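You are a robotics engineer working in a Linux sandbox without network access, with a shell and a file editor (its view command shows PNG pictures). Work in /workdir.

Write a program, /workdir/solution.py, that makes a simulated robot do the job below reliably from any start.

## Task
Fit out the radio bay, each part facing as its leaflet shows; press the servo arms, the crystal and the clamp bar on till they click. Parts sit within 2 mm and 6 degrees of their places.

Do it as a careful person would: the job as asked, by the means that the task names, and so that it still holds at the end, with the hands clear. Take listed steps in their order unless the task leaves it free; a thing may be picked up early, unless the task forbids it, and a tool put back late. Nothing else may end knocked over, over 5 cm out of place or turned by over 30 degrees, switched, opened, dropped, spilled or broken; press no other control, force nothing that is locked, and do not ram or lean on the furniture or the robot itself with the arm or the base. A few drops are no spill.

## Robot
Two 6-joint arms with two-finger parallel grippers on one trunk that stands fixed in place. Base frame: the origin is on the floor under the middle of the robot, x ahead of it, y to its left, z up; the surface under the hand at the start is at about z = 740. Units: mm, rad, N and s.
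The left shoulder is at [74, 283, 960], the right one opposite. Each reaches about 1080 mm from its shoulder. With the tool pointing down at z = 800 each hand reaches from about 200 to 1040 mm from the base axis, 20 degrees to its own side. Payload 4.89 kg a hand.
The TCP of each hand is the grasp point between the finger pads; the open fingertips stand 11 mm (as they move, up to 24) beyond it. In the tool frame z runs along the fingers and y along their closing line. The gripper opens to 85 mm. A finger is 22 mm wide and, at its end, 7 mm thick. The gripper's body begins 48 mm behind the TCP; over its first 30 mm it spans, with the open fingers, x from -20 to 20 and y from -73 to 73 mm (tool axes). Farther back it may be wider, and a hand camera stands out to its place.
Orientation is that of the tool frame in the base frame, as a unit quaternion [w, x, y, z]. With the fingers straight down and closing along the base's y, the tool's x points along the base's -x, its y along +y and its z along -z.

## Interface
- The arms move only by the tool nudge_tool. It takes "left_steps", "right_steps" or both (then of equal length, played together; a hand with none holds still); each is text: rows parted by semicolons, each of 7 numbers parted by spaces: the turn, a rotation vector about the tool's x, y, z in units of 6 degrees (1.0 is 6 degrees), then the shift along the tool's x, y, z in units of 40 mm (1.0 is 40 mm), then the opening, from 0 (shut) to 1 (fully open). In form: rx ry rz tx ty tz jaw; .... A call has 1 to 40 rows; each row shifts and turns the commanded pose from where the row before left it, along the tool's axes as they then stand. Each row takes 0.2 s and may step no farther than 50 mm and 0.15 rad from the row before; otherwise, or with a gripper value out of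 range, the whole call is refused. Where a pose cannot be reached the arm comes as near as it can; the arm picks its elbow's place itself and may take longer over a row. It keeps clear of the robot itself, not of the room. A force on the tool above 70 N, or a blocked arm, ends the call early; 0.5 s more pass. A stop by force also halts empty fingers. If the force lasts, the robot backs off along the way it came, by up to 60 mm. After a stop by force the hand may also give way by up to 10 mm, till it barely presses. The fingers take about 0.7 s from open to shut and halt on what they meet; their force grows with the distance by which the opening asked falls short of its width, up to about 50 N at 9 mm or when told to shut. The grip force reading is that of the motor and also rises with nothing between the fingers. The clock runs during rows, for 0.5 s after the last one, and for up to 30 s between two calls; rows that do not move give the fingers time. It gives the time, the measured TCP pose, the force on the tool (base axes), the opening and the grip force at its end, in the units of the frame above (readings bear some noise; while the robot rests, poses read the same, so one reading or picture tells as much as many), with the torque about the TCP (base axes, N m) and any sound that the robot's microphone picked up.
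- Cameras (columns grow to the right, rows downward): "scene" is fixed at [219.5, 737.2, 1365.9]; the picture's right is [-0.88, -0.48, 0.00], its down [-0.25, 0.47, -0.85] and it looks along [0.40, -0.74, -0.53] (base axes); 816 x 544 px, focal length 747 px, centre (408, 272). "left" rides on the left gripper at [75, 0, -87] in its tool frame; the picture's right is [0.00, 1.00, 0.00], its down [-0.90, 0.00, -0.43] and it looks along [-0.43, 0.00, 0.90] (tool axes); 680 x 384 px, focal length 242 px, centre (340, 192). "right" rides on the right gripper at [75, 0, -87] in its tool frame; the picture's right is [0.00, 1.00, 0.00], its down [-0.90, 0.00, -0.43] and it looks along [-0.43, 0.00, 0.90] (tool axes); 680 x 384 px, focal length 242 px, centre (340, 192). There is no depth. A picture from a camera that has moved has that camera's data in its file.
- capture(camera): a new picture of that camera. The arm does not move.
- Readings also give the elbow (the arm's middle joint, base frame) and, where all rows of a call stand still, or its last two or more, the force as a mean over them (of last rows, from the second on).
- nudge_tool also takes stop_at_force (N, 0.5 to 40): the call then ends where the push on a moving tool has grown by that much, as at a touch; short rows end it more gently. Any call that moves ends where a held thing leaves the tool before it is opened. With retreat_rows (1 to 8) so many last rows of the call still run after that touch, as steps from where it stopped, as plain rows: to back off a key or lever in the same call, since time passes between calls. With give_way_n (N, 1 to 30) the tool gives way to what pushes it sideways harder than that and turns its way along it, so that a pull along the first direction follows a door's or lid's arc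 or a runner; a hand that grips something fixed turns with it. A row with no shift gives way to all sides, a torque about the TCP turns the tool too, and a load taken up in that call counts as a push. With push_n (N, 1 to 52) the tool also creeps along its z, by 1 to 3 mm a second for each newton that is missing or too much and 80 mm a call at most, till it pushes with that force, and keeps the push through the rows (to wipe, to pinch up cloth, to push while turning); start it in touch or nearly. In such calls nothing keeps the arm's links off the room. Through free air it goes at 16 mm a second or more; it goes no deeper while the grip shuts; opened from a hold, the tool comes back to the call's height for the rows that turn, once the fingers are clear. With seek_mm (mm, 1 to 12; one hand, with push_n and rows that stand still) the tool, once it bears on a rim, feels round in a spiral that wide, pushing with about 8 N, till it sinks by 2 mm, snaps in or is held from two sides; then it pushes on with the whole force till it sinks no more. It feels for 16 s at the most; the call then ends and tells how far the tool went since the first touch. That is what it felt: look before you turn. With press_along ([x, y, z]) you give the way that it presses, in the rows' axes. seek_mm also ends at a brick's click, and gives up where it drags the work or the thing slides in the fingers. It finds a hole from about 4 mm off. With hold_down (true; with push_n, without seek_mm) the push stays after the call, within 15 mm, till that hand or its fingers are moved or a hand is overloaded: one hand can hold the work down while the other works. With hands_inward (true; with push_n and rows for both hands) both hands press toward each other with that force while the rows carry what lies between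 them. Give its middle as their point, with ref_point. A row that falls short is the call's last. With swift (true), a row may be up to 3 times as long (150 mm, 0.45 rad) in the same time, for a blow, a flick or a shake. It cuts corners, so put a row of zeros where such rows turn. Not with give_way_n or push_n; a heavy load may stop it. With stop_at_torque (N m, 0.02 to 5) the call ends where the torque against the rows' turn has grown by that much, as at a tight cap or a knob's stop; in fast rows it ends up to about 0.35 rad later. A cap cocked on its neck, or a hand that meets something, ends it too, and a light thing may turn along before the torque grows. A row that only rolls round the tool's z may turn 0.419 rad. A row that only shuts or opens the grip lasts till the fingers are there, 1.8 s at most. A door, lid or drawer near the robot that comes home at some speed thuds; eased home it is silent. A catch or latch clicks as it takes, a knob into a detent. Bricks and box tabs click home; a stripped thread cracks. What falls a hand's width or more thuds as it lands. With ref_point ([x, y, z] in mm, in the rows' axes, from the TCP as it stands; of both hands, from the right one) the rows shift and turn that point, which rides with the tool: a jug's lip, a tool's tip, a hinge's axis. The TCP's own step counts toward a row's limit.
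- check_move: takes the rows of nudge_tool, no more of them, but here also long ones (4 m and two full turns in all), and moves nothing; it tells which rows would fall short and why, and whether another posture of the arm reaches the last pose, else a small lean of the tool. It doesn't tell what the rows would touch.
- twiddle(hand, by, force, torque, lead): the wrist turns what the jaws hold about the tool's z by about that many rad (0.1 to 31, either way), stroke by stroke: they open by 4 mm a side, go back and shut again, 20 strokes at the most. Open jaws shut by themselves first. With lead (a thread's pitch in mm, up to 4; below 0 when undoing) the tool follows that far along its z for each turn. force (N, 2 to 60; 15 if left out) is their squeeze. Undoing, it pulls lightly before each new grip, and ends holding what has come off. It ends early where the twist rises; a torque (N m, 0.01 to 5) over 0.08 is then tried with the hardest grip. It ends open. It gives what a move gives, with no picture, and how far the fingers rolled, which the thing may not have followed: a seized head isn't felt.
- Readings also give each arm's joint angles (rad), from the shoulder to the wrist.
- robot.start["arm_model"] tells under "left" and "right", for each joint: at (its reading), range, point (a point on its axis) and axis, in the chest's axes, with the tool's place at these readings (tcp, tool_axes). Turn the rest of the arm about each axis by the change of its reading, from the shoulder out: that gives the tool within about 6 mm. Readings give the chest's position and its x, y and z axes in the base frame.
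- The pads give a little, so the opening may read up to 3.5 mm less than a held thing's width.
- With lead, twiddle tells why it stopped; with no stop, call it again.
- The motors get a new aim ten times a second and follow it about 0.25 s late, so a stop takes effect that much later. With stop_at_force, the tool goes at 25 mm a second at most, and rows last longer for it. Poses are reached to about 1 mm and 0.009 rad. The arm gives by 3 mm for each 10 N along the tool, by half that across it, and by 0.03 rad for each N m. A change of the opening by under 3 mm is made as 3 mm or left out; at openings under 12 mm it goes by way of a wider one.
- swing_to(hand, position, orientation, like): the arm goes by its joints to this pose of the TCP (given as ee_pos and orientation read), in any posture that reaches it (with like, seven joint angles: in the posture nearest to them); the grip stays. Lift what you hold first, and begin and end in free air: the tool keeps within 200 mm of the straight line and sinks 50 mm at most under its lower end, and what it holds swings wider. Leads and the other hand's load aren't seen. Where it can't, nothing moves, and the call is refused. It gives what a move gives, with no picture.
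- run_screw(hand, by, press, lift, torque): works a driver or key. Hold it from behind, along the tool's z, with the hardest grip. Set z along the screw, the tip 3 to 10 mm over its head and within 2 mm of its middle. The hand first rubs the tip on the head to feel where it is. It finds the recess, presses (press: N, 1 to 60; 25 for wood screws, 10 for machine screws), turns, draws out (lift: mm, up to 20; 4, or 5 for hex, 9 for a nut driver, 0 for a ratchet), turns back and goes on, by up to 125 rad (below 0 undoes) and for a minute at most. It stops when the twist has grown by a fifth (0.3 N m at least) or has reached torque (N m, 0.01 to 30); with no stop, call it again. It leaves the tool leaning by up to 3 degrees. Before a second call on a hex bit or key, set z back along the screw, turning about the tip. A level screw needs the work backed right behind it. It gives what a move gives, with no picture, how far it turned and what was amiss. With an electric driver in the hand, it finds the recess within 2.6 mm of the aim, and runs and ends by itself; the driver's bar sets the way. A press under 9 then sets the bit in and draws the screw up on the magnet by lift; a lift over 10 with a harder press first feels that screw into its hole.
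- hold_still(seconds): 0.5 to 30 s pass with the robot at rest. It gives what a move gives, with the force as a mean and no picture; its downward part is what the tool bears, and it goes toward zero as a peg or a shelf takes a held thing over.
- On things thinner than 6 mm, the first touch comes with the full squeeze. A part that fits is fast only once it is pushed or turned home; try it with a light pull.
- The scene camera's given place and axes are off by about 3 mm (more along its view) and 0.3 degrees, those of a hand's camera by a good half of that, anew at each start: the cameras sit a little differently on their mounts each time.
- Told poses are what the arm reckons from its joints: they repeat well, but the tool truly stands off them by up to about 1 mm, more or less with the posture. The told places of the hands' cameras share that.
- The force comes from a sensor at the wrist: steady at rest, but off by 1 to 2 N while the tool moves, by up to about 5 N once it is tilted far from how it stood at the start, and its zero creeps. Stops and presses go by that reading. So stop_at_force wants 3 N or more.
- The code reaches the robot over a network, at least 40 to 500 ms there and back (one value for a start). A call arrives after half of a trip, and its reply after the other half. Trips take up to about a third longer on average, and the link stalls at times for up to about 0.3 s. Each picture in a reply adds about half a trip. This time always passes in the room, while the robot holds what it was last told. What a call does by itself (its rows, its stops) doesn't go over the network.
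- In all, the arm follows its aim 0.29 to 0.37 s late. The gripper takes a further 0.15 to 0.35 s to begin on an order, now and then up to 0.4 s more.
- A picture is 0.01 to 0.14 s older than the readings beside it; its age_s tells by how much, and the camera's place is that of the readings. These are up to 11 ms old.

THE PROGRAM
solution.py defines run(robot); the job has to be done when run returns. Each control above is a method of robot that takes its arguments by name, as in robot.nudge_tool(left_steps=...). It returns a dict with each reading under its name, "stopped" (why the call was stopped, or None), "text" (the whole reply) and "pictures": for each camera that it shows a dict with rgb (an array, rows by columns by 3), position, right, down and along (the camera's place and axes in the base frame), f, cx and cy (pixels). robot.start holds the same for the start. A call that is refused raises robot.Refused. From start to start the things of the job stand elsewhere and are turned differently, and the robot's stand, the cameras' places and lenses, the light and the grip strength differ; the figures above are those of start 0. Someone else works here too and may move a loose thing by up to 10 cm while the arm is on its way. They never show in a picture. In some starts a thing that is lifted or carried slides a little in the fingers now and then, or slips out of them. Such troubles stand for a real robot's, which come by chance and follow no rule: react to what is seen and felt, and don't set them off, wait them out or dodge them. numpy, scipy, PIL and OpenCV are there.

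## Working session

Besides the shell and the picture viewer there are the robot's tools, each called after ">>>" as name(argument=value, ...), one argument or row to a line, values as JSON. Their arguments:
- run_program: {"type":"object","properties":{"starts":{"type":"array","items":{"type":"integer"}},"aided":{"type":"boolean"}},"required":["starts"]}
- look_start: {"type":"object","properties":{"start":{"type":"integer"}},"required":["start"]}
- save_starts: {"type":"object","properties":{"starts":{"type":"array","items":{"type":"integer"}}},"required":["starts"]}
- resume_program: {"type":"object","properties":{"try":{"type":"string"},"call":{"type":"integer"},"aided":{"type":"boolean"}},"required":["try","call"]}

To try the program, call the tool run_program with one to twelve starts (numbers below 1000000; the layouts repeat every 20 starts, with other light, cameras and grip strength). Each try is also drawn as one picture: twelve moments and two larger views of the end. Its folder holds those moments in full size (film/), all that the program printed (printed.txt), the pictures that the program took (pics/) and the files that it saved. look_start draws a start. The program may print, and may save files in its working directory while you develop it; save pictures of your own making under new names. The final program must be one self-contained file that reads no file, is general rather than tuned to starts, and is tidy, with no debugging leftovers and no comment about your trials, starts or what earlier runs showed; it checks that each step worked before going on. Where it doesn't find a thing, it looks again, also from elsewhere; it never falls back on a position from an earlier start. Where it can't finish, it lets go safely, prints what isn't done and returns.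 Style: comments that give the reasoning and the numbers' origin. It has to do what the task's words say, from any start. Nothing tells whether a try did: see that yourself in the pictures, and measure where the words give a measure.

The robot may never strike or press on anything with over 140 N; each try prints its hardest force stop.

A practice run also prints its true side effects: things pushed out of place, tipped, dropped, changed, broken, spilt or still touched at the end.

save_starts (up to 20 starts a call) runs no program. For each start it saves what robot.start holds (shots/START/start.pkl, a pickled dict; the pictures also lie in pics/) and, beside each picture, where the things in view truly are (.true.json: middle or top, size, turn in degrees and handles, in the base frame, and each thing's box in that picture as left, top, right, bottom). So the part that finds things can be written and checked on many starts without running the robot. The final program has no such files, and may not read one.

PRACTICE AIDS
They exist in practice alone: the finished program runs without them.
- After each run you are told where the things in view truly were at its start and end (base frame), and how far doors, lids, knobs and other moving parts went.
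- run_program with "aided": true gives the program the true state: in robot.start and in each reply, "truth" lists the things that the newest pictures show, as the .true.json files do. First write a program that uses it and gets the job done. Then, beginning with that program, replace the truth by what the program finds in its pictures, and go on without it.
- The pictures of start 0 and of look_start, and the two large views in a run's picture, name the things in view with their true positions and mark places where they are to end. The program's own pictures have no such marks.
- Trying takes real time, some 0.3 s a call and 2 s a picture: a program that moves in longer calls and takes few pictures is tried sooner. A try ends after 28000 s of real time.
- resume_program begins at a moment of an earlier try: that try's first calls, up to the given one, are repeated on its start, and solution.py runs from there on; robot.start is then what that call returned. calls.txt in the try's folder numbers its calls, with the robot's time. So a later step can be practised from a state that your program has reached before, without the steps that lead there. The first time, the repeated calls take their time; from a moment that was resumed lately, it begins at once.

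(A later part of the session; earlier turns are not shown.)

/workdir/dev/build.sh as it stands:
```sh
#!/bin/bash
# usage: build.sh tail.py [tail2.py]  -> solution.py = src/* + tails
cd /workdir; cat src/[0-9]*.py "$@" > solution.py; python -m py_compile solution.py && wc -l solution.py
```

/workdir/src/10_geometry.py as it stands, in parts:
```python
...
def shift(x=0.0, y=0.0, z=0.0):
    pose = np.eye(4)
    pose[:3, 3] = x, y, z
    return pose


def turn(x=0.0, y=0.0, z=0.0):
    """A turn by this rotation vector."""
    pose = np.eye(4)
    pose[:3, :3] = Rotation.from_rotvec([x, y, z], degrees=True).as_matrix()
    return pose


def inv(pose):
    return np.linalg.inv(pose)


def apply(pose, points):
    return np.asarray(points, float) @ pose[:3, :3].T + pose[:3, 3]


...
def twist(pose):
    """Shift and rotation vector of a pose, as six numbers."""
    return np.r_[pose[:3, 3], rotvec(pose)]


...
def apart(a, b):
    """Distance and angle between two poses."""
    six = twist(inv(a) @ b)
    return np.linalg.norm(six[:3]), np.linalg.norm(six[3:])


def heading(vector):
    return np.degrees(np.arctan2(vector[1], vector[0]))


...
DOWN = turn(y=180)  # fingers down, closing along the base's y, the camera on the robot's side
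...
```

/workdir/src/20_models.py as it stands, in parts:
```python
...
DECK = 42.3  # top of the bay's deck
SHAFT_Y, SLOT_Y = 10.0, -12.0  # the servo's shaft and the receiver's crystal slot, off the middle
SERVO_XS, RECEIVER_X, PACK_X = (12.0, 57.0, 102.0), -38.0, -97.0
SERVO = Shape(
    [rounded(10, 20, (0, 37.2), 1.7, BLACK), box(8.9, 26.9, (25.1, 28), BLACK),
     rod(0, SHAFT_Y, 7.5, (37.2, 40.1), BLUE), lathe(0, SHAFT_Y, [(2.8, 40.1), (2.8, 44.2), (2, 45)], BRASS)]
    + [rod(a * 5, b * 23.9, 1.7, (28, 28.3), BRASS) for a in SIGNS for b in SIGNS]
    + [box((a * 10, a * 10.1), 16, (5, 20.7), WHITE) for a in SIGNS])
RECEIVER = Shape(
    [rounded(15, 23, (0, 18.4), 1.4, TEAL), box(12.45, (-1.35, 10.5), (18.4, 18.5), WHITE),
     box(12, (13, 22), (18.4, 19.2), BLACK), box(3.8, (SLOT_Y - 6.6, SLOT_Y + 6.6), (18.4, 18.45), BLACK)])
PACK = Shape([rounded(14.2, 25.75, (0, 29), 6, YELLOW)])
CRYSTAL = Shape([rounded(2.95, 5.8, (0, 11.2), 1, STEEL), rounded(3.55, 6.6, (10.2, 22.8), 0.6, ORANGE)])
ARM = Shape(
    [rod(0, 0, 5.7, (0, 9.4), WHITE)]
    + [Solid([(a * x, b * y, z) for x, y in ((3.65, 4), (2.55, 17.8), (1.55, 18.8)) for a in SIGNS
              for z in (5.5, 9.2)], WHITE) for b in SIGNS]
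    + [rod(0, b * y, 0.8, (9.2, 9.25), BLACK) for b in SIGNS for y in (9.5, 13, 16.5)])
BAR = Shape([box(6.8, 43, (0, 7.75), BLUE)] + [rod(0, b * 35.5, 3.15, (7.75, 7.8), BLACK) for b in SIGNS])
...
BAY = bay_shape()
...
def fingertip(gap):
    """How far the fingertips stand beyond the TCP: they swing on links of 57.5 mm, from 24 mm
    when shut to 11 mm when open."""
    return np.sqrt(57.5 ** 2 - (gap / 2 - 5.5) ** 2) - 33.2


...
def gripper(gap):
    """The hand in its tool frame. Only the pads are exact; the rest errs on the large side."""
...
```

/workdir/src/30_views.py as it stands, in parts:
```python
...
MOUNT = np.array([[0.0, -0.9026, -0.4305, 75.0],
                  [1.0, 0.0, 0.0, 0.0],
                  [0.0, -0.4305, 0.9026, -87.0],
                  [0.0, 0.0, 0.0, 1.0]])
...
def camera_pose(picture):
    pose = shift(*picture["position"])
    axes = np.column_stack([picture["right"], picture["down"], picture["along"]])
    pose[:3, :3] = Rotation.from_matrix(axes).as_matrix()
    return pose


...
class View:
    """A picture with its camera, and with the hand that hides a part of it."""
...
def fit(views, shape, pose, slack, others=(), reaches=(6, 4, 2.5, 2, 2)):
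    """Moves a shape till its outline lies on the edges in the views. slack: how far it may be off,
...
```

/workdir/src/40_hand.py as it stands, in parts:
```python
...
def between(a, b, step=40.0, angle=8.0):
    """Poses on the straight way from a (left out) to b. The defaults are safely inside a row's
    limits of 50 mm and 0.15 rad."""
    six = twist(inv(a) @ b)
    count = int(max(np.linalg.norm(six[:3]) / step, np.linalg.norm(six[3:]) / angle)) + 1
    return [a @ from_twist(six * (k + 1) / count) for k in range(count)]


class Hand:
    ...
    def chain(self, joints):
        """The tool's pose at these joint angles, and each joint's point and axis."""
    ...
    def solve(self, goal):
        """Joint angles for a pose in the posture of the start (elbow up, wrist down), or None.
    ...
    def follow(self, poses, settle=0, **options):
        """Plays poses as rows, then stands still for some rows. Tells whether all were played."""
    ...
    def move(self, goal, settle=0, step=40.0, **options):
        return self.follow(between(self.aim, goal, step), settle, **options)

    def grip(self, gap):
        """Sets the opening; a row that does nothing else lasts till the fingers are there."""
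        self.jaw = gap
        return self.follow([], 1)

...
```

```bash
cd /workdir; grep -vE "^(left_|right_|chest|left joints|t: )" runs/006_start2/printed.txt | sed -e "s/\"left joints allow.*\]//" -e "s/'stopped': None,//" -e "s/the commanded pose now lies on the row's line, as far along as the tool got//g"| cut -c1-260
```

```text
pads [-0.22 -0.47  0.22  0.   -0.   -0.  ] 1.0
bay [ 0.46  0.6  -1.22  0.08 -0.1  -0.11] 0.9362678879252265
standard servo seen [ 0.29  0.09 -0.18 -0.01  0.    0.38] 0.9247787610619469
down pos [434.1 195.1 791.5] F [0.3 0.2 0.9] gap 32.4 grip 0.1 { 't': 22.3, }
shut pos [434.1 195.1 791.6] F [0.1 0.  1.1] gap 20.0 grip 48.3 { 't': 24.9, }
lifted pos [433.9 195.3 815.9] F [-0.2  0.2  0.2] gap 20.0 grip 47.9 { 't': 27.1, }
standard servo held [ 0.11 -0.04 -0.25 -0.41  0.42  0.09] 0.7028169648586826
bay [-0.19 -0.26  0.21 -0.16 -0.05 -0.04] 0.885436052385775
above pos [696.1 -17.  834.4] F [ 0.1 -0.4  0.7] gap 20.0 grip 47.8 { 't': 34.2, }
  err [ -0.65   0.3  -26.15   0.02  -0.22   0.03]
touch pos [695.8 -17.2 808.7] F [0.  0.2 1. ] gap 20.0 grip 48.1 {'stopped': "stopped in row 8 (left hand): the force on the tool changed by as much as was asked; ", 't': 36.9, , 'stopped in row 8 (left hand)': "the force on the tool changed by as much as was 
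  err [-0.19  0.37 -0.45 -0.09 -0.23  0.03]
pushed pos [696.1 -17.6 808.5] F [-2.5  1.6  9.2] gap 20.0 grip 47.8 { 't': 38.5, }
  err [-0.47 -0.04 -0.25 -0.1   0.12  0.03]
open pos [696.1 -17.6 808.5] F [-0.7  0.6  0.7] gap 29.6 grip 0.1 { 't': 40.6, }
standard servo final [ 0.27  0.16 -0.08 -0.75  0.01 -0.03] 0.9061497796651267
   truth [11.86 -0.01 39.98] -87.0 0 [757.0, 802.0]
   truth [ -39.37 -284.79   22.69] 36.0 0 [740.0, 785.0]
   truth [-324.08 -231.61   23.49] -32.0 0 [740.0, 785.0]
standard servo seen [-0.94  0.53 -0.21  0.01  0.   -0.4 ] 0.9557522123893806
down pos [407.9  19.1 785.9] F [0.  0.1 1. ] gap 31.6 grip 0.0 { 't': 56.7, }
shut pos [407.9  19.1 786. ] F [-0.1 -0.1  1. ] gap 20.0 grip 47.7 { 't': 59.3, }
lifted pos [408.1  18.8 811.3] F [0.  0.1 0. ] gap 20.0 grip 48.1 { 't': 61.4, }
standard servo held [-0.45  0.17 -0.58  0.55  0.19  0.24] 0.8766709788322877
bay [ 0.24  0.31 -0.22  0.11  0.08  0.02] 0.7763468373037496
above pos [697.8 -62.9 824.3] F [-1.   0.3  0.1] gap 20.0 grip 47.9 { 't': 68.1, }
  err [ -0.14   0.41 -21.48   0.07   0.08  -0.22]
touch pos [697.6 -63.1 805.9] F [0.2 0.  2.5] gap 20.0 grip 48.2 {'stopped': "stopped in row 8 (left hand): the force on the tool changed by as much as was asked; ", 't': 70.3, , 'stopped in row 8 (left hand)': "the force on the tool changed by as much as was 
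  err [ 0.36  0.13 -3.09  0.19 -0.03 -0.34]
pushed pos [697.7 -63.1 805.9] F [-1.8  3.  11.4] gap 20.0 grip 47.7 { 't': 72.0, }
  err [ 0.26  0.12 -3.09  0.3   0.09 -0.23]
open pos [697.6 -63.1 805.8] F [-0.2  0.2  1. ] gap 29.6 grip 0.1 { 't': 74.1, }
standard servo final [-0.14  0.04 -0.72  0.85  0.18  0.05] 0.926940640283001
   truth [11.57 -0.24 40.22] -87.0 0 [757.0, 802.0]
   truth [56.61 -0.49 40.17] 93.0 0 [757.0, 802.0]
   truth [-324.44 -231.75   23.74] -32.0 0 [740.0, 785.0]
standard servo seen [ 0.25 -0.31 -0.16 -0.   -0.    0.29] 0.9203539823008849
down pos [449.2 306.8 787.4] F [0.  0.  0.7] gap 31.6 grip 0.1 { 't': 91.2, }
shut pos [449.2 306.8 787.5] F [0.1 0.4 0.7] gap 20.0 grip 47.6 { 't': 93.7, }
lifted pos [449.1 306.9 812.2] F [-0.5  0.4  0. ] gap 20.0 grip 47.6 { 't': 95.7, }
standard servo held [ 0.24  0.15 -0.24 -0.49  0.29 -0.13] 0.6814337239379171
bay [-0.2  -0.16 -0.07 -0.08  0.08  0.06] 0.7192956119783022
above pos [ 701.5 -108.   825.2] F [-0.2 -0.2  0. ] gap 20.0 grip 48.0 { 't': 103.4, }
  err [  0.15  -0.34 -21.42  -0.28   0.15   0.41]
touch pos [ 701.9 -107.9  806. ] F [-0.4  0.3  1.3] gap 20.0 grip 47.8 {'stopped': "stopped in row 8 (left hand): the force on the tool changed by as much as was asked; ", 't': 105.7, , 'stopped in row 8 (left hand)': "the force on the tool changed by as much 
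  err [-0.09 -0.2  -2.22 -0.28  0.15  0.41]
pushed pos [ 701.9 -107.9  806. ] F [-2.5  3.  10.2] gap 20.0 grip 47.7 { 't': 107.3, }
  err [-0.09 -0.2  -2.22 -0.29  0.27  0.41]
open pos [ 701.9 -107.9  806. ] F [-0.3  0.2  0.2] gap 29.6 grip 0.0 { 't': 109.4, }
standard servo final [ 0.23 -0.03  0.13 -0.56 -0.16 -0.62] 0.9277478138454743
   truth [11.72 -0.14 40.31] -87.0 0 [757.0, 802.0]
   truth [56.76 -0.45 40.31] 93.0 0 [757.0, 802.0]
   truth [101.86   0.25  40.32] -88.0 0 [757.0, 802.0]
servo arm seen [ 0.03  0.05  0.   -0.    0.   -0.76] 0.9792746113989638
down pos [534.9 171.4 778.8] F [-0.2 -0.2  0.6] gap 23.1 grip 0.1 { 't': 126.2, }
shut pos [535.  171.6 778.9] F [-0.3  1.2  0.5] gap 11.6 grip 48.1 { 't': 128.7, }
lifted pos [535.  171.6 804.2] F [-0.1  0.4 -0.2] gap 11.6 grip 48.1 { 't': 130.8, }
servo arm held [ 0.42 -0.11 -0.09 -0.38  0.01  0.24] 0.7703829237573508
bay [ 0.05 -0.05  0.4  -0.02 -0.17 -0.07] 0.8875387260738482
above pos [705.2 -18.  820.8] F [-1.1 -0.2  8.6] gap 11.6 grip 47.8 { 't': 137.4, }
  err [ 0.72 -0.8  -4.78 -0.19 -0.47 -0.4 ]
touch pos [705.3 -18.1 821. ] F [-0.6  0.4  2.7] gap 11.6 grip 47.9 {'stopped': "stopped in row 3 (left hand): the force on the tool changed by as much as was asked; ", 't': 138.7, , 'stopped in row 3 (left hand)': "the force on the tool changed by as much as 
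  err [ 0.63 -0.9  -4.97 -0.2  -0.24 -0.4 ]
pushed pos [705.1 -18.2 820.5] F [-6.4  1.9 29.9] gap 11.6 grip 48.3 { 't': 140.3, }
  err [ 0.83 -0.99 -4.47 -0.3  -0.7  -0.4 ]
open pos [705.2 -18.2 821. ] F [-0.3  0.1  1. ] gap 21.2 grip 0.0 { 't': 142.9, }
servo arm final [  0.17  -0.68   1.77   0.11   0.29 -10.57] 0.9456143352290386
   truth [11.36  9.91 63.88] -98.0 0 [798.0, 808.0]
   truth [-151.03 -152.15   26.16] -90.0 0 [760.0, 769.0]
   truth [-116.07 -153.9    26.05] -90.0 0 [760.0, 769.0]
servo arm seen [ 0.75 -0.3  -0.02 -0.    0.   -0.51] 0.979381443298969
down pos [536.4 137.8 771.7] F [0.1 0.  1. ] gap 23.1 grip 0.1 {'stopped': "stopped in row 4 (left hand): the force on the tool changed by as much as was asked; ", 't': 159.6, , 'stopped in row 4 (left hand)': "the force on the tool changed by as much as was a
shut pos [536.3 137.6 772.2] F [-0.1 -1.9  1.6] gap 11.2 grip 47.4 { 't': 162.2, }
lifted pos [536.1 138.  796.5] F [-0.2 -0.6 -0.2] gap 11.2 grip 48.1 { 't': 164.3, }
servo arm held [ 0.26  0.07 -0.04 -0.42 -0.   -0.07] 0.7556212216782134
bay [-0.12  0.38 -0.21  0.14  0.05 -0.  ] 0.7238530694125151
above pos [689.5 -63.5 820.7] F [-4.2  1.3 14. ] gap 11.2 grip 48.3 { 't': 171.1, }
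  err [  0.49  -0.31 -12.64   0.23   0.11   0.06]
touch pos [689.5 -63.5 821. ] F [-0.2  0.8  3.9] gap 11.2 grip 47.9 {'stopped': "stopped in row 3 (left hand): the force on the tool changed by as much as was asked; ", 't': 172.3, , 'stopped in row 3 (left hand)': "the force on the tool changed by as much as 
  err [  0.49  -0.31 -12.94   0.24  -0.01   0.06]
pushed pos [689.4 -63.4 820.5] F [-5.3  2.5 30. ] gap 11.2 grip 48.1 { 't': 174.0, }
  err [  0.58  -0.2  -12.44   0.24  -0.24   0.06]
open pos [689.4 -63.4 821. ] F [0.2 0.3 0.9] gap 21.2 grip 0.1 { 't': 176.5, }
servo arm final [-0.08 -0.72  2.34  0.18  0.83  0.88] 1.0
   truth [11.43  9.69 64.08] -98.0 0 [798.0, 808.0]
   truth [56.52 -9.58 64.01] -86.0 0 [798.0, 808.0]
   truth [-116.97 -154.17   26.54] -90.0 0 [760.0, 769.0]
servo arm seen [-0.25 -0.1  -0.01 -0.    0.   -0.34] 0.9791666666666666
down pos [535.4 102.  772.3] F [0.1 0.1 0.9] gap 23.7 grip 0.1 { 't': 192.5, }
shut pos [535.5 102.4 772.5] F [-0.1  0.7  0.7] gap 11.2 grip 47.7 { 't': 194.9, }
lifted pos [535.4 102.6 797. ] F [-0.2  0.4  0.4] gap 11.2 grip 47.7 { 't': 197.0, }
servo arm held [ 0.36 -0.04 -0.06 -0.31  0.02 -0.22] 0.6925075900484431
bay [ 0.32 -0.39 -0.4  -0.1   0.03  0.08] 0.6858331421701984
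above pos [ 710.8 -107.8  820. ] F [-9.9  7.5 39.8] gap 11.2 grip 47.9 { 't': 204.1, }
  err [  0.07   0.08 -11.41  -0.17   0.16   0.21]
touch pos [ 711.3 -108.1  820.8] F [-0.6  0.7  6.2] gap 11.2 grip 47.6 {'stopped': "stopped in row 3 (left hand): the force on the tool changed by as much as was asked; ", 't': 205.2, , 'stopped in row 3 (left hand)': "the force on the tool changed by as much 
  err [ -0.4   -0.24 -12.21  -0.17   0.39   0.21]
pushed pos [ 711.2 -108.1  820.4] F [-5.5  3.3 30.1] gap 11.2 grip 48.1 { 't': 206.9, }
  err [ -0.31  -0.23 -11.81  -0.17   0.16   0.21]
open pos [ 711.4 -108.1  820.9] F [-0.1  0.5  0.8] gap 21.2 grip 0.1 { 't': 209.8, }
servo arm final [ 0.04 -0.21 -0.49  0.01 -0.   -0.1 ] 0.07905485818237105
   truth [11.09  9.94 64.5 ] -98.0 0 [798.0, 808.0]
   truth [56.16 -9.39 64.42] -86.0 0 [798.0, 808.0]
   truth [107.88  23.    60.36] -178.0 90 [780.0, 819.0]
radio receiver seen [ 0.31 -0.64 -0.31 -0.01 -0.    0.13] 0.908672993365946
down pos [ 564.8 -142.6  762.2] F [-0.2  0.2  2. ] gap 42.0 grip 0.1 {'stopped': "stopped in row 3 (left hand): the force on the tool changed by as much as was asked; ", 't': 225.0, , 'stopped in row 3 (left hand)': "the force on the tool changed by as much as
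shut pos [ 564.9 -142.8  763.5] F [ 0.5 -0.3  3.6] gap 30.0 grip 47.6 { 't': 227.8, }
lifted pos [ 564.7 -142.5  787.1] F [ 0.3  0.7 -0.1] gap 30.0 grip 47.8 { 't': 230.0, }
radio receiver held [ 0.4  -0.08 -0.27 -0.94 -0.   -0.11] 0.5312869685636946
bay [-0.36  0.06  0.32  0.1  -0.05 -0.11] 0.8619071798772697
above pos [693.   31.7 811.8] F [0.  0.8 0.4] gap 30.0 grip 48.1 { 't': 236.3, }
  err [-0.05 -0.61 -6.71 -0.1  -0.01  0.14]
touch pos [693.1  31.7 811.6] F [0.1 0.2 1.6] gap 30.0 grip 47.5 {'stopped': "stopped in row 3 (left hand): the force on the tool changed by as much as was asked; ", 't': 237.5, , 'stopped in row 3 (left hand)': "the force on the tool changed by as much as was
  err [-0.15 -0.62 -6.5  -0.1  -0.01  0.14]
pushed pos [693.1  31.6 811.5] F [-2.2  1.2  9.1] gap 30.0 grip 47.9 { 't': 239.2, }
  err [-0.14 -0.72 -6.4  -0.22 -0.01  0.14]
open pos [693.   31.7 811.6] F [0.  0.4 0.4] gap 40.0 grip 0.0 { 't': 241.3, }
radio receiver final [ 0.47  0.15  0.2  -0.04 -0.05 -0.28] 0.8683583394912361
   truth [-38.08   0.43  53.28] -87.0 0 [782.0, 801.0]
receiver pack seen [-0.02 -0.25 -0.17 -0.    0.   -0.53] 0.9847298932539628
down pos [469.3 -84.7 768.9] F [-0.5 -0.3  1.1] gap 40.8 grip 0.0 { 't': 256.9, }
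shut pos [469.2 -84.7 768.9] F [-1.  -0.1  1.3] gap 28.9 grip 47.7 { 't': 259.6, }
lifted pos [469.2 -84.7 793.7] F [-0.4  0.4 -0.9] gap 28.9 grip 47.7 { 't': 261.7, }
receiver pack held [ 0.29 -1.04  0.09 -0.22 -0.01  0.06] 0.6736028296578243
bay [0.09 0.   0.27 0.27 0.08 0.03] 0.8365948660942713
above pos [690.7  91.2 813.9] F [-3.2  0.  -0.1] gap 28.9 grip 47.6 { 't': 268.4, }
  err [ 0.53  0.08 -3.62  0.05  0.25 -0.01]
touch pos [690.6  91.3 813.5] F [-0.9  0.2  1.3] gap 28.9 grip 47.5 {'stopped': "stopped in row 3 (left hand): the force on the tool changed by as much as was asked; ", 't': 269.6, , 'stopped in row 3 (left hand)': "the force on the tool changed by as much as 
  err [ 0.63  0.19 -3.23 -0.06  0.14 -0.01]
pushed pos [690.9  91.3 813.4] F [-3.8 -0.2  7.5] gap 28.9 grip 48.1 { 't': 271.3, }
  err [ 0.33  0.17 -3.12 -0.18  0.36 -0.13]
open pos [690.8  91.3 813.5] F [0.  0.8 0.5] gap 39.3 grip 0.1 { 't': 273.4, }
receiver pack final [ 0.37 -0.95  2.4  -0.42 -0.18  0.  ] 0.9018362250899252
   truth [-97.31   0.66  57.01] -87.0 0 [782.0, 811.0]
clamp bar seen [-0.07  0.45 -0.03 -0.    0.   -0.7 ] 0.8544678119023489
down pos [535.8   7.2 780. ] F [-0.4  0.7  0.7] gap 26.0 grip 0.0 { 't': 289.2, }
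shut pos [535.8   7.2 780. ] F [-0.1  0.9  0.7] gap 14.0 grip 47.9 { 't': 291.9, }
lifted pos [535.7   7.1 804.2] F [0.2 0.2 0.2] gap 14.0 grip 47.7 { 't': 294.0, }
clamp bar held [ 0.39 -0.26 -0.07 -0.9   0.06 -0.14] 0.8901160838063299
bay [ 0.34 -0.03 -0.3   0.08  0.   -0.02] 0.8846746120786002
above pos [690.3  90.7 841.4] F [ 0.  -0.2  0.2] gap 14.0 grip 47.7 { 't': 299.7, }
  err [-0.31 -0.2  -9.11  0.28 -0.39  0.  ]
touch pos [690.2  90.9 835.5] F [-0.3  0.1  0.6] gap 14.0 grip 47.4 {'stopped': "stopped in row 4 (left hand): the force on the tool changed by as much as was asked; ", 't': 301.2, , 'stopped in row 4 (left hand)': "the force on the tool changed by as much as 
  err [-0.04  0.04 -3.21  0.28 -0.39  0.  ]
pushed pos [690.6  90.7 834.9] F [-12.9   5.   38.6] gap 14.0 grip 47.7 { 't': 302.8, }
  err [-0.41 -0.18 -2.6  -0.07  0.06  0.13]
open pos [690.9  91.  835.3] F [0.  0.3 0.3] gap 23.7 grip 0.2 { 't': 305.4, }
clamp bar final [-0.    0.4   2.19 -1.17 -0.27 -0.06] 0.9529268907374022
   truth [-97.63   0.9   78.31] -87.0 0 [813.0, 821.0]
```

View /workdir/runs/006_start2/film.png

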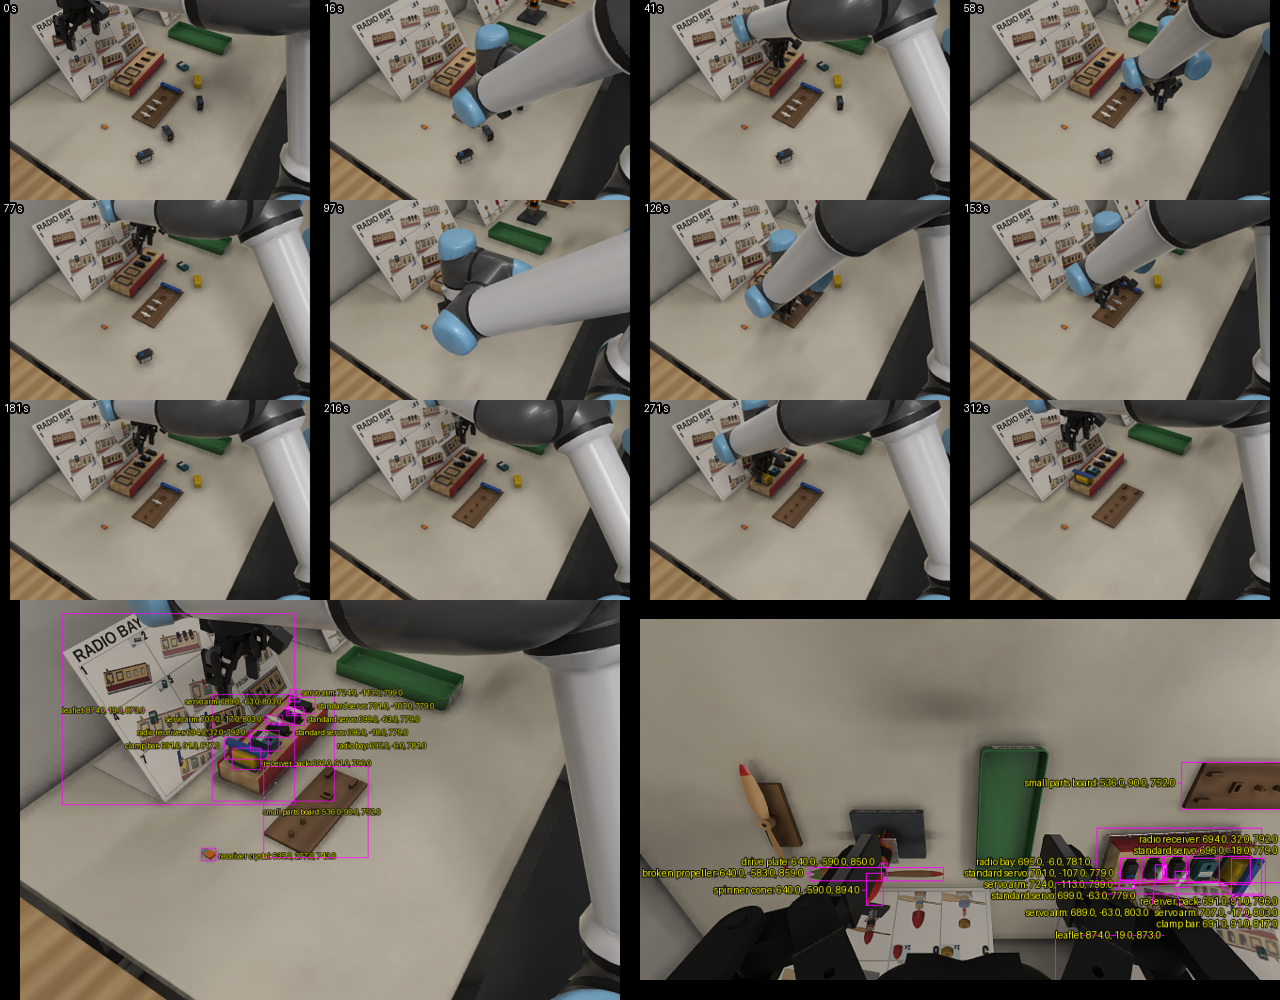

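```bash
cd /workdir; cat > dev/expbase.py <<'E'

import pickle
np.set_printoptions(precision=2,suppress=True,linewidth=170)
LOG=[]
def run(robot):
    try: run2(Ex(robot))
    finally: pickle.dump(LOG,open('log.pkl','wb'))
def tp(t,z=None): return shift(t['centre'][0],t['centre'][1],t['foot_top_z'][0] if z is None else z)@turn(z=t['yaw'])
def over(p,z): q=p.copy(); q[2,3]=z; return q
class Ex:
    def __init__(s,robot):
        s.robot=robot; s.L=s.h=Hand(robot,'left'); s.R=Hand(robot,'right'); s.T={}
        for t in robot.start['truth']: s.T.setdefault(t['name'],[]).append(t)
        s.R.move(shift(450,-450,1050)@DOWN); h=s.h
        h.move(shift(500,200,950)@DOWN,3)
        v=s.look('pads')
        pose,share=fit([v],gripper(round(h.gap*2)/2),v.tool,[1.5,1.5,1.5,.01,.01,.01])
        print('pads',twist(inv(v.tool)@pose),share); h.mount=inv(pose)@v.pose
        bay=tp(s.T['radio bay'][0])
        s.travel(bay@shift(0,-40,170)@turn(z=90)@DOWN,910)
        v=s.look('bay'); b2,share=fit([v],BAY,bay,[2,2,2,.3,.3,2]); print('bay',twist(inv(bay)@b2),share); s.bay=b2
        s.placed=[]
    def look(s,name,**kw):
        h=s.h; c=s.robot.capture(camera=h.side); pic=c['pictures'][h.side]
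        tool=camera_pose(pic)@inv(MOUNT); tool[:3,3]=h.pose[:3,3]
        LOG.append((name,h.reply,c,kw)); s.truth=c.get('truth')
        return View(pic,tool@h.mount,h.white,tool,h.gap)
    def say(s,n,goal=None):
        h=s.h;o=h.reply
        extra={k:v for k,v in o.items() if not k.startswith(('left','right','chest','stopped in')) and k not in('text','truth','pictures')}
        if extra['stopped']: extra['stopped']=extra['stopped'][:90]
        print('  ',n,h.pose[:3,3] if goal is None else twist(inv(goal)@h.pose),'F',h.force,'gap',h.gap,extra)
    def sync(s):
        h=s.h
        if apart(h.aim,h.pose)[0]>.9: print('   sync',twist(inv(h.aim)@h.pose)); h.aim=h.aim.copy(); h.aim[:3,3]=h.pose[:3,3]
    def travel(s,goal,z=880):
        h=s.h
        h.move(over(h.aim,max(z,h.aim[2,3])))
        a=h.aim; j0=h.solve(a); j1=h.solve(over(goal,z))
        assert j1 is not None
        n=int(max(np.linalg.norm(over(goal,z)[:3,3]-a[:3,3])/40,np.degrees(np.abs(j1-j0).max())/6))+1
        ps=[]
        for k in range(1,n+1):
            p=h.chain(j0+(j1-j0)*k/n)[0]; p[:3,3]=a[:3,3]+(over(goal,z)[:3,3]-a[:3,3])*k/n; ps.append(p)
        ps[-1]=over(goal,z)
        h.follow(ps+between(ps[-1],goal),3); s.sync()
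    def pick(s,name,shape,pose,width,tipz,flip=0,G=None):
        h=s.h
        if G is None: G=shift(0,0,tipz+fingertip(width))@turn(z=90+flip)@DOWN
        h.jaw=70; s.travel(pose@G@shift(z=-45))
        v=s.look(name+' before',pose=pose)
        p2,share=fit([v],shape,pose,[2,2,.3,.1,.1,3]); print(name,'seen',twist(inv(pose)@p2),share); pose=p2
        h.grip(width+12)
        h.move(pose@G,2,stop_at_force=8); s.say('down',pose@G)
        h.grip(0); s.say('shut')
        H=inv(h.pose)@pose; H[1,3]=0
        h.move(h.aim@shift(z=-25),2,step=10)
        s.H=H; s.shape=shape; s.name=name; s.width=width
    def hover(s,target,clear):
        h=s.h;H=s.H
        s.travel(shift(z=clear+4)@s.bay@target@inv(H))
        v=s.look(s.name+' hover',H=H,bay=s.bay)
        held=v.tool@H
        p2,share=fit([v],s.shape,held,[1,1,.5,1,1,1],[(BAY,s.bay)]+s.placed,reaches=(4,2.5,2,2)); print('   held',twist(inv(held)@p2),share)
        b2,share=fit([v],BAY,s.bay,[2,2,2,.3,.3,1],s.placed+[(s.shape,p2)],reaches=(4,2.5,2,2)); print('   bay',twist(inv(s.bay)@b2),share)
        s.H=inv(v.tool)@p2; s.bay=b2
        return s.bay@target@inv(s.H)
    def probe(s,goal,clear,offs,depth=None):
        h=s.h
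        for dx,dy in offs:
            g=shift(*(s.bay[:3,:3]@[dx,dy,0]))@goal
            h.move(shift(z=clear+3)@g,3); s.sync(); e=twist(inv(goal)@h.pose)[:2]
            h.move(shift(z=-3 if depth is None else depth)@g,step=3,stop_at_force=5); s.say('off %s at %s'%((dx,dy),e),goal)
            h.move(h.aim@shift(z=-(clear+3+twist(inv(goal)@h.pose)[2])),2); s.sync()
    def press(s,goal,forces):
        for f in forces:
            s.h.follow([],4,push_n=f); s.say('push %s'%f,goal)
            if 'click' in s.h.reply['text']: print([l for l in s.h.reply['text'].split('\n') if 'click' in l])
    def leave(s,target):
        h=s.h
        h.grip(s.width+10); s.say('open')
        h.move(over(h.aim,h.aim[2,3]+50),3); s.sync(); h.grip(70)
        v=s.look(s.name+' after',bay=s.bay)
        want=s.bay@target
        p2,share=fit([v],s.shape,want,[2,2,4,2,2,3],[(BAY,s.bay)]+s.placed); print('   final',twist(inv(want)@p2),share)
        for t in s.truth:
            if t['name']==s.name: print('   truth',apply(inv(s.bay),t['centre']),t['yaw'],t['tilt'],t['foot_top_z'])
        s.placed.append((s.shape,p2)); return p2
E
cat > dev/exp2.py <<'E'
def run2(e):
    h=e.h;T=e.T
    e.pick('standard servo',SERVO,tp(T['standard servo'][0]),20,27.5)
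    tg=shift(12,0,DECK-25.1); g=e.hover(tg,25.1)
    e.probe(g,25.1,[(1,0),(1.5,0),(2.2,0),(3,0),(0,1),(0,1.5),(0,2.2),(0,3)],19)
    e.probe(g,25.1,[(0,0)],-3)
    g2=shift(2.5,2,0)@g
    h.move(shift(z=26.5)@g2,2); h.follow([],4,push_n=10,seek_mm=4); e.say('seek',g); print(h.reply['text'])
    sv=e.leave(tg)
    e.pick('servo arm',ARM,tp(T['servo arm'][0],759.9),11.4,2.5)
    tg=inv(e.bay)@sv@shift(0,SHAFT_Y,40.1); g=e.hover(tg,5)
    e.probe(g,5,[(0,0),(.5,0),(1,0),(1.5,0),(2.2,0),(-1,0),(-1.5,0),(0,1),(0,1.5),(0,-1),(0,-1.5)])
    h.move(shift(z=7)@g,2); h.move(shift(z=-3)@g,step=3,stop_at_force=5); e.say('touch',g)
    e.press(g,[8,12,16,20,25,30,40])
    e.leave(tg)
    e.pick('radio receiver',RECEIVER,tp(T['radio receiver'][0]),30,7.5)
    tg=shift(RECEIVER_X,0,DECK); g=e.hover(tg,5.2)
    e.probe(g,5.2,[(1,0),(1.5,0),(2.2,0),(0,1),(0,1.5),(0,2.2)])
    h.move(shift(z=7)@g,2); h.move(shift(z=-3)@g,step=3,stop_at_force=5); e.say('touch',g)
    rc=e.leave(tg)
    t=T['receiver crystal'][0]
    lying=shift(t['centre'][0],t['centre'][1],743.5)@turn(z=t['yaw'])@turn(y=-90)@shift(z=-11.5)
    # lying: own x is up, own z is level.  The tool comes from the cap's side, 55 degrees off the vertical
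    c=apply(lying,[0,0,16.5]); zc=lying[:3,2]
    base=shift(*c)@turn(z=heading(-zc))@turn(y=-55)@DOWN   # tip point frame
    tool=base@shift(z=-(fingertip(13.2)-7.5)); tool[2,3]+=2.5
    print('tool axes',tool[:3,2],zc, h.solve(tool))
    e.pick('receiver crystal',CRYSTAL,lying,13.2,0,G=inv(lying)@tool)
    h.move(over(h.aim,850),2)
    stand=shift(600,280,740)@turn(z=heading(zc)+180)
    goal=stand@inv(e.H); print('stand axes',goal[:3,2],goal[:3,0],h.solve(goal))
    e.travel(shift(z=10)@goal)
    v=e.look('crystal held',H=e.H); held=v.tool@e.H
    p2,share=fit([v],CRYSTAL,held,[1,1,1,2,2,2]); print('   held',twist(inv(held)@p2),share)
    h.move(shift(z=-3)@goal,step=3,stop_at_force=4); e.say('touch',goal)
    h.grip(24); h.move(h.aim@shift(z=-40),2); e.look('stood')
    print([t for t in e.truth if 'crystal' in t['name']])
    e.pick('receiver crystal',CRYSTAL,stand,13.2,14,flip=90)
    h.move(over(h.aim,850),2)
    tg=inv(e.bay)@rc@shift(0,SLOT_Y,8)@turn(z=0); g=e.hover(tg,10.5)
    e.probe(g,10.5,[(0,0),(.5,0),(1,0),(1.5,0),(2.2,0),(-1,0),(-1.5,0),(0,1),(0,1.5),(0,-1),(0,-1.5)])
    h.move(shift(z=12)@g,2); h.move(shift(z=-3)@g,step=3,stop_at_force=5); e.say('touch',g)
    e.press(g,[8,12,16,20,25,30,40])
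    e.leave(tg)
    e.pick('receiver pack',PACK,tp(T['receiver pack'][0]),28.5,9.5)
    tg=shift(PACK_X,0,DECK); g=e.hover(tg,7.1)
    e.probe(g,7.1,[(1,0),(1.5,0),(2.2,0),(0,1),(0,1.5),(0,2.2)])
    h.move(shift(z=9)@g,2); h.move(shift(z=-3)@g,step=3,stop_at_force=5); e.say('touch',g)
    e.leave(tg)
    e.pick('clamp bar',BAR,tp(T['clamp bar'][0],758.1),13.6,2.5)
    tg=shift(PACK_X,0,71.6); g=e.hover(tg,11.3)
    e.probe(g,11.3,[(0,0),(1,0),(1.5,0),(2.2,0),(3,0),(0,1),(0,1.5),(0,2.2)])
    h.move(shift(z=13)@g,2); h.move(shift(z=-3)@g,step=3,stop_at_force=5); e.say('touch',g)
    e.press(g,[8,12,16,20,25,30,40,50])
    e.leave(tg)
E
dev/build.sh dev/expbase.py dev/exp2.py
```

```text
682 solution.py
```

>>> run_program(
  starts=[2],
  aided=true,
)

```text
start 2: the program crashed; ended at 259 s after 155 calls; force stops 0; side effects: none; picture: runs/007_start2/film.png
truly, at the start (base frame, mm): radio bay middle [695.0, -6.0, 781.0], turned -87.0 degrees; standard servo middle [434.0, 195.0, 762.0], turned -119.0 degrees; standard servo middle [409.0, 19.0, 762.0], turned 36.0 degrees; standard servo middle [448.0, 306.0, 762.0], turned -32.0 degrees; radio receiver middle [566.0, -142.0, 750.0], turned -107.0 degrees; receiver pack middle [469.0, -85.0, 754.0], turned -146.0 degrees; servo arm middle [536.0, 172.0, 765.0], turned -90.0 degrees; servo arm middle [536.0, 137.0, 765.0], turned -90.0 degrees; servo arm middle [536.0, 102.0, 765.0], turned -90.0 degrees; receiver crystal middle [635.0, 277.0, 743.0], turned -2.0 degrees; clamp bar middle [535.0, 7.0, 762.0], turned -90.0 degrees; leaflet middle [874.0, 19.0, 873.0], turned -90.0 degrees; small parts board middle [536.0, 90.0, 752.0], turned -90.0 degrees; green scrap tray middle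 [600.0, -360.0, 757.0], turned -90.0 degrees
truly, at the end (base frame, mm): radio bay middle [695.0, -6.0, 781.0], turned -87.0 degrees; standard servo middle [696.0, -18.0, 779.0], turned -87.0 degrees; standard servo middle [409.0, 19.0, 762.0], turned 36.0 degrees; standard servo middle [432.0, 311.0, 762.0], turned -29.0 degrees; radio receiver middle [694.0, 32.0, 792.0], turned -87.0 degrees; receiver pack middle [469.0, -85.0, 754.0], turned -146.0 degrees; servo arm middle [706.0, -18.0, 802.0], turned -87.0 degrees; servo arm middle [536.0, 137.0, 765.0], turned -90.0 degrees; servo arm middle [536.0, 102.0, 765.0], turned -90.0 degrees; receiver crystal middle [600.0, 280.0, 751.0], turned -2.0 degrees; clamp bar middle [535.0, 7.0, 762.0], turned -90.0 degrees; small parts board middle [536.0, 90.0, 752.0], turned -90.0 degrees; spinner cone middle [640.0, -590.0, 894.0], turned -90.0 degrees; broken propeller middle [640.0, -583.0, 859.0], turned -90.0 degrees; drive plate middle [640.0, -590.0, 850.0], turned -90.0 degrees; leaflet middle [874.0, 19.0, 873.0], turned -90.0 degrees
 30.0 {'stopped': 'stopped in row 4 (left hand): the force on the tool changed by as much as was asked; the c', 't': 212.7}
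   off (0, 2.2) at [-1.93  0.34] [-1.8   0.23 -5.09 -0.1   0.51 -0.15] F [-0.7 -0.1  0.9] gap 30.0 {'stopped': 'stopped in row 3 (left hand): the force on the tool changed by as much as was asked; the c', 't': 217.1}
   touch [ 0.26  0.12 -0.2   0.15 -0.17  0.3 ] F [-0.4  0.5  1.3] gap 30.0 {'stopped': 'stopped in row 4 (left hand): the force on the tool changed by as much as was asked; the c', 't': 221.7}
   open [692.9  31.9 813.1] F [-0.3  0.6  1. ] gap 40.0 {'stopped': None, 't': 223.2}
   final [ 0.24 -0.51 -0.27 -0.6  -0.28 -0.22] 0.8562143958890283
   truth [-37.98   0.51  52.78] -87.0 0 [782.0, 801.0]
tool axes [ 0.82 -0.03 -0.57] [-1.    0.03  0.  ] [ 0.    0.97  2.3   4.22  1.55 -0.02]
   sync [-0.72 -0.05 -0.65 -0.29  0.08 -0.04]
receiver crystal seen [ 0.01 -0.33 -0.05 -0.4  -0.    0.  ] 0.8335594927258158
   down [ -1.42   0.14 -10.29  -0.1    0.23  -0.03] F [0.3 0.7 2. ] gap 25.6 {'stopped': 'stopped in row 2 (left hand): the force on the tool changed by as much as was asked; the c', 't': 238.7}
   shut [608.4 278.1 762.9] F [-2.3  1.3  6.7] gap 13.7 {'stopped': None, 't': 240.2}
stand axes [-0.57  0.02 -0.82] [-0.82  0.03  0.57] [ 0.02  0.78  1.41  1.58  1.58 -0.01]
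   sync [-0.16  0.33  1.08 -0.11 -0.16  0.  ]
   held [-0.28 -0.04 -0.12  0.    1.31 -0.03] 0.525
   touch [-0.35 -0.25  0.45 -0.11 -0.16  0.  ] F [ 1.6 -0.5  2.8] gap 13.7 {'stopped': 'stopped in row 5 (left hand): the force on the tool changed by as much as was asked; the c', 't': 253.9}
[{'name': 'receiver crystal', 'centre': [600.0, 280.0, 751.0], 'size': [7.0, 14.0, 23.0], 'yaw': -2.0, 'tilt': 0, 'foot_top_z': [740.0, 763.0]}]
Traceback (most recent call last):
  File "solution.py", line 545, in run
    try: run2(Ex(robot))
         ~~~~^^^^^^^^^^^
  File "solution.py", line 665, in run2
    e.pick('receiver crystal',CRYSTAL,stand,13.2,14,flip=90)
    ~~~~~~^^^^^^^^^^^^^^^^^^^^^^^^^^^^^^^^^^^^^^^^^^^^^^^^^^
  File "solution.py", line 589, in pick
    h.jaw=70; s.travel(pose@G@shift(z=-45))
              ~~~~~~~~^^^^^^^^^^^^^^^^^^^^^
  File "solution.py", line 579, in travel
    assert j1 is not None
           ^^^^^^^^^^^^^^
AssertionError
```

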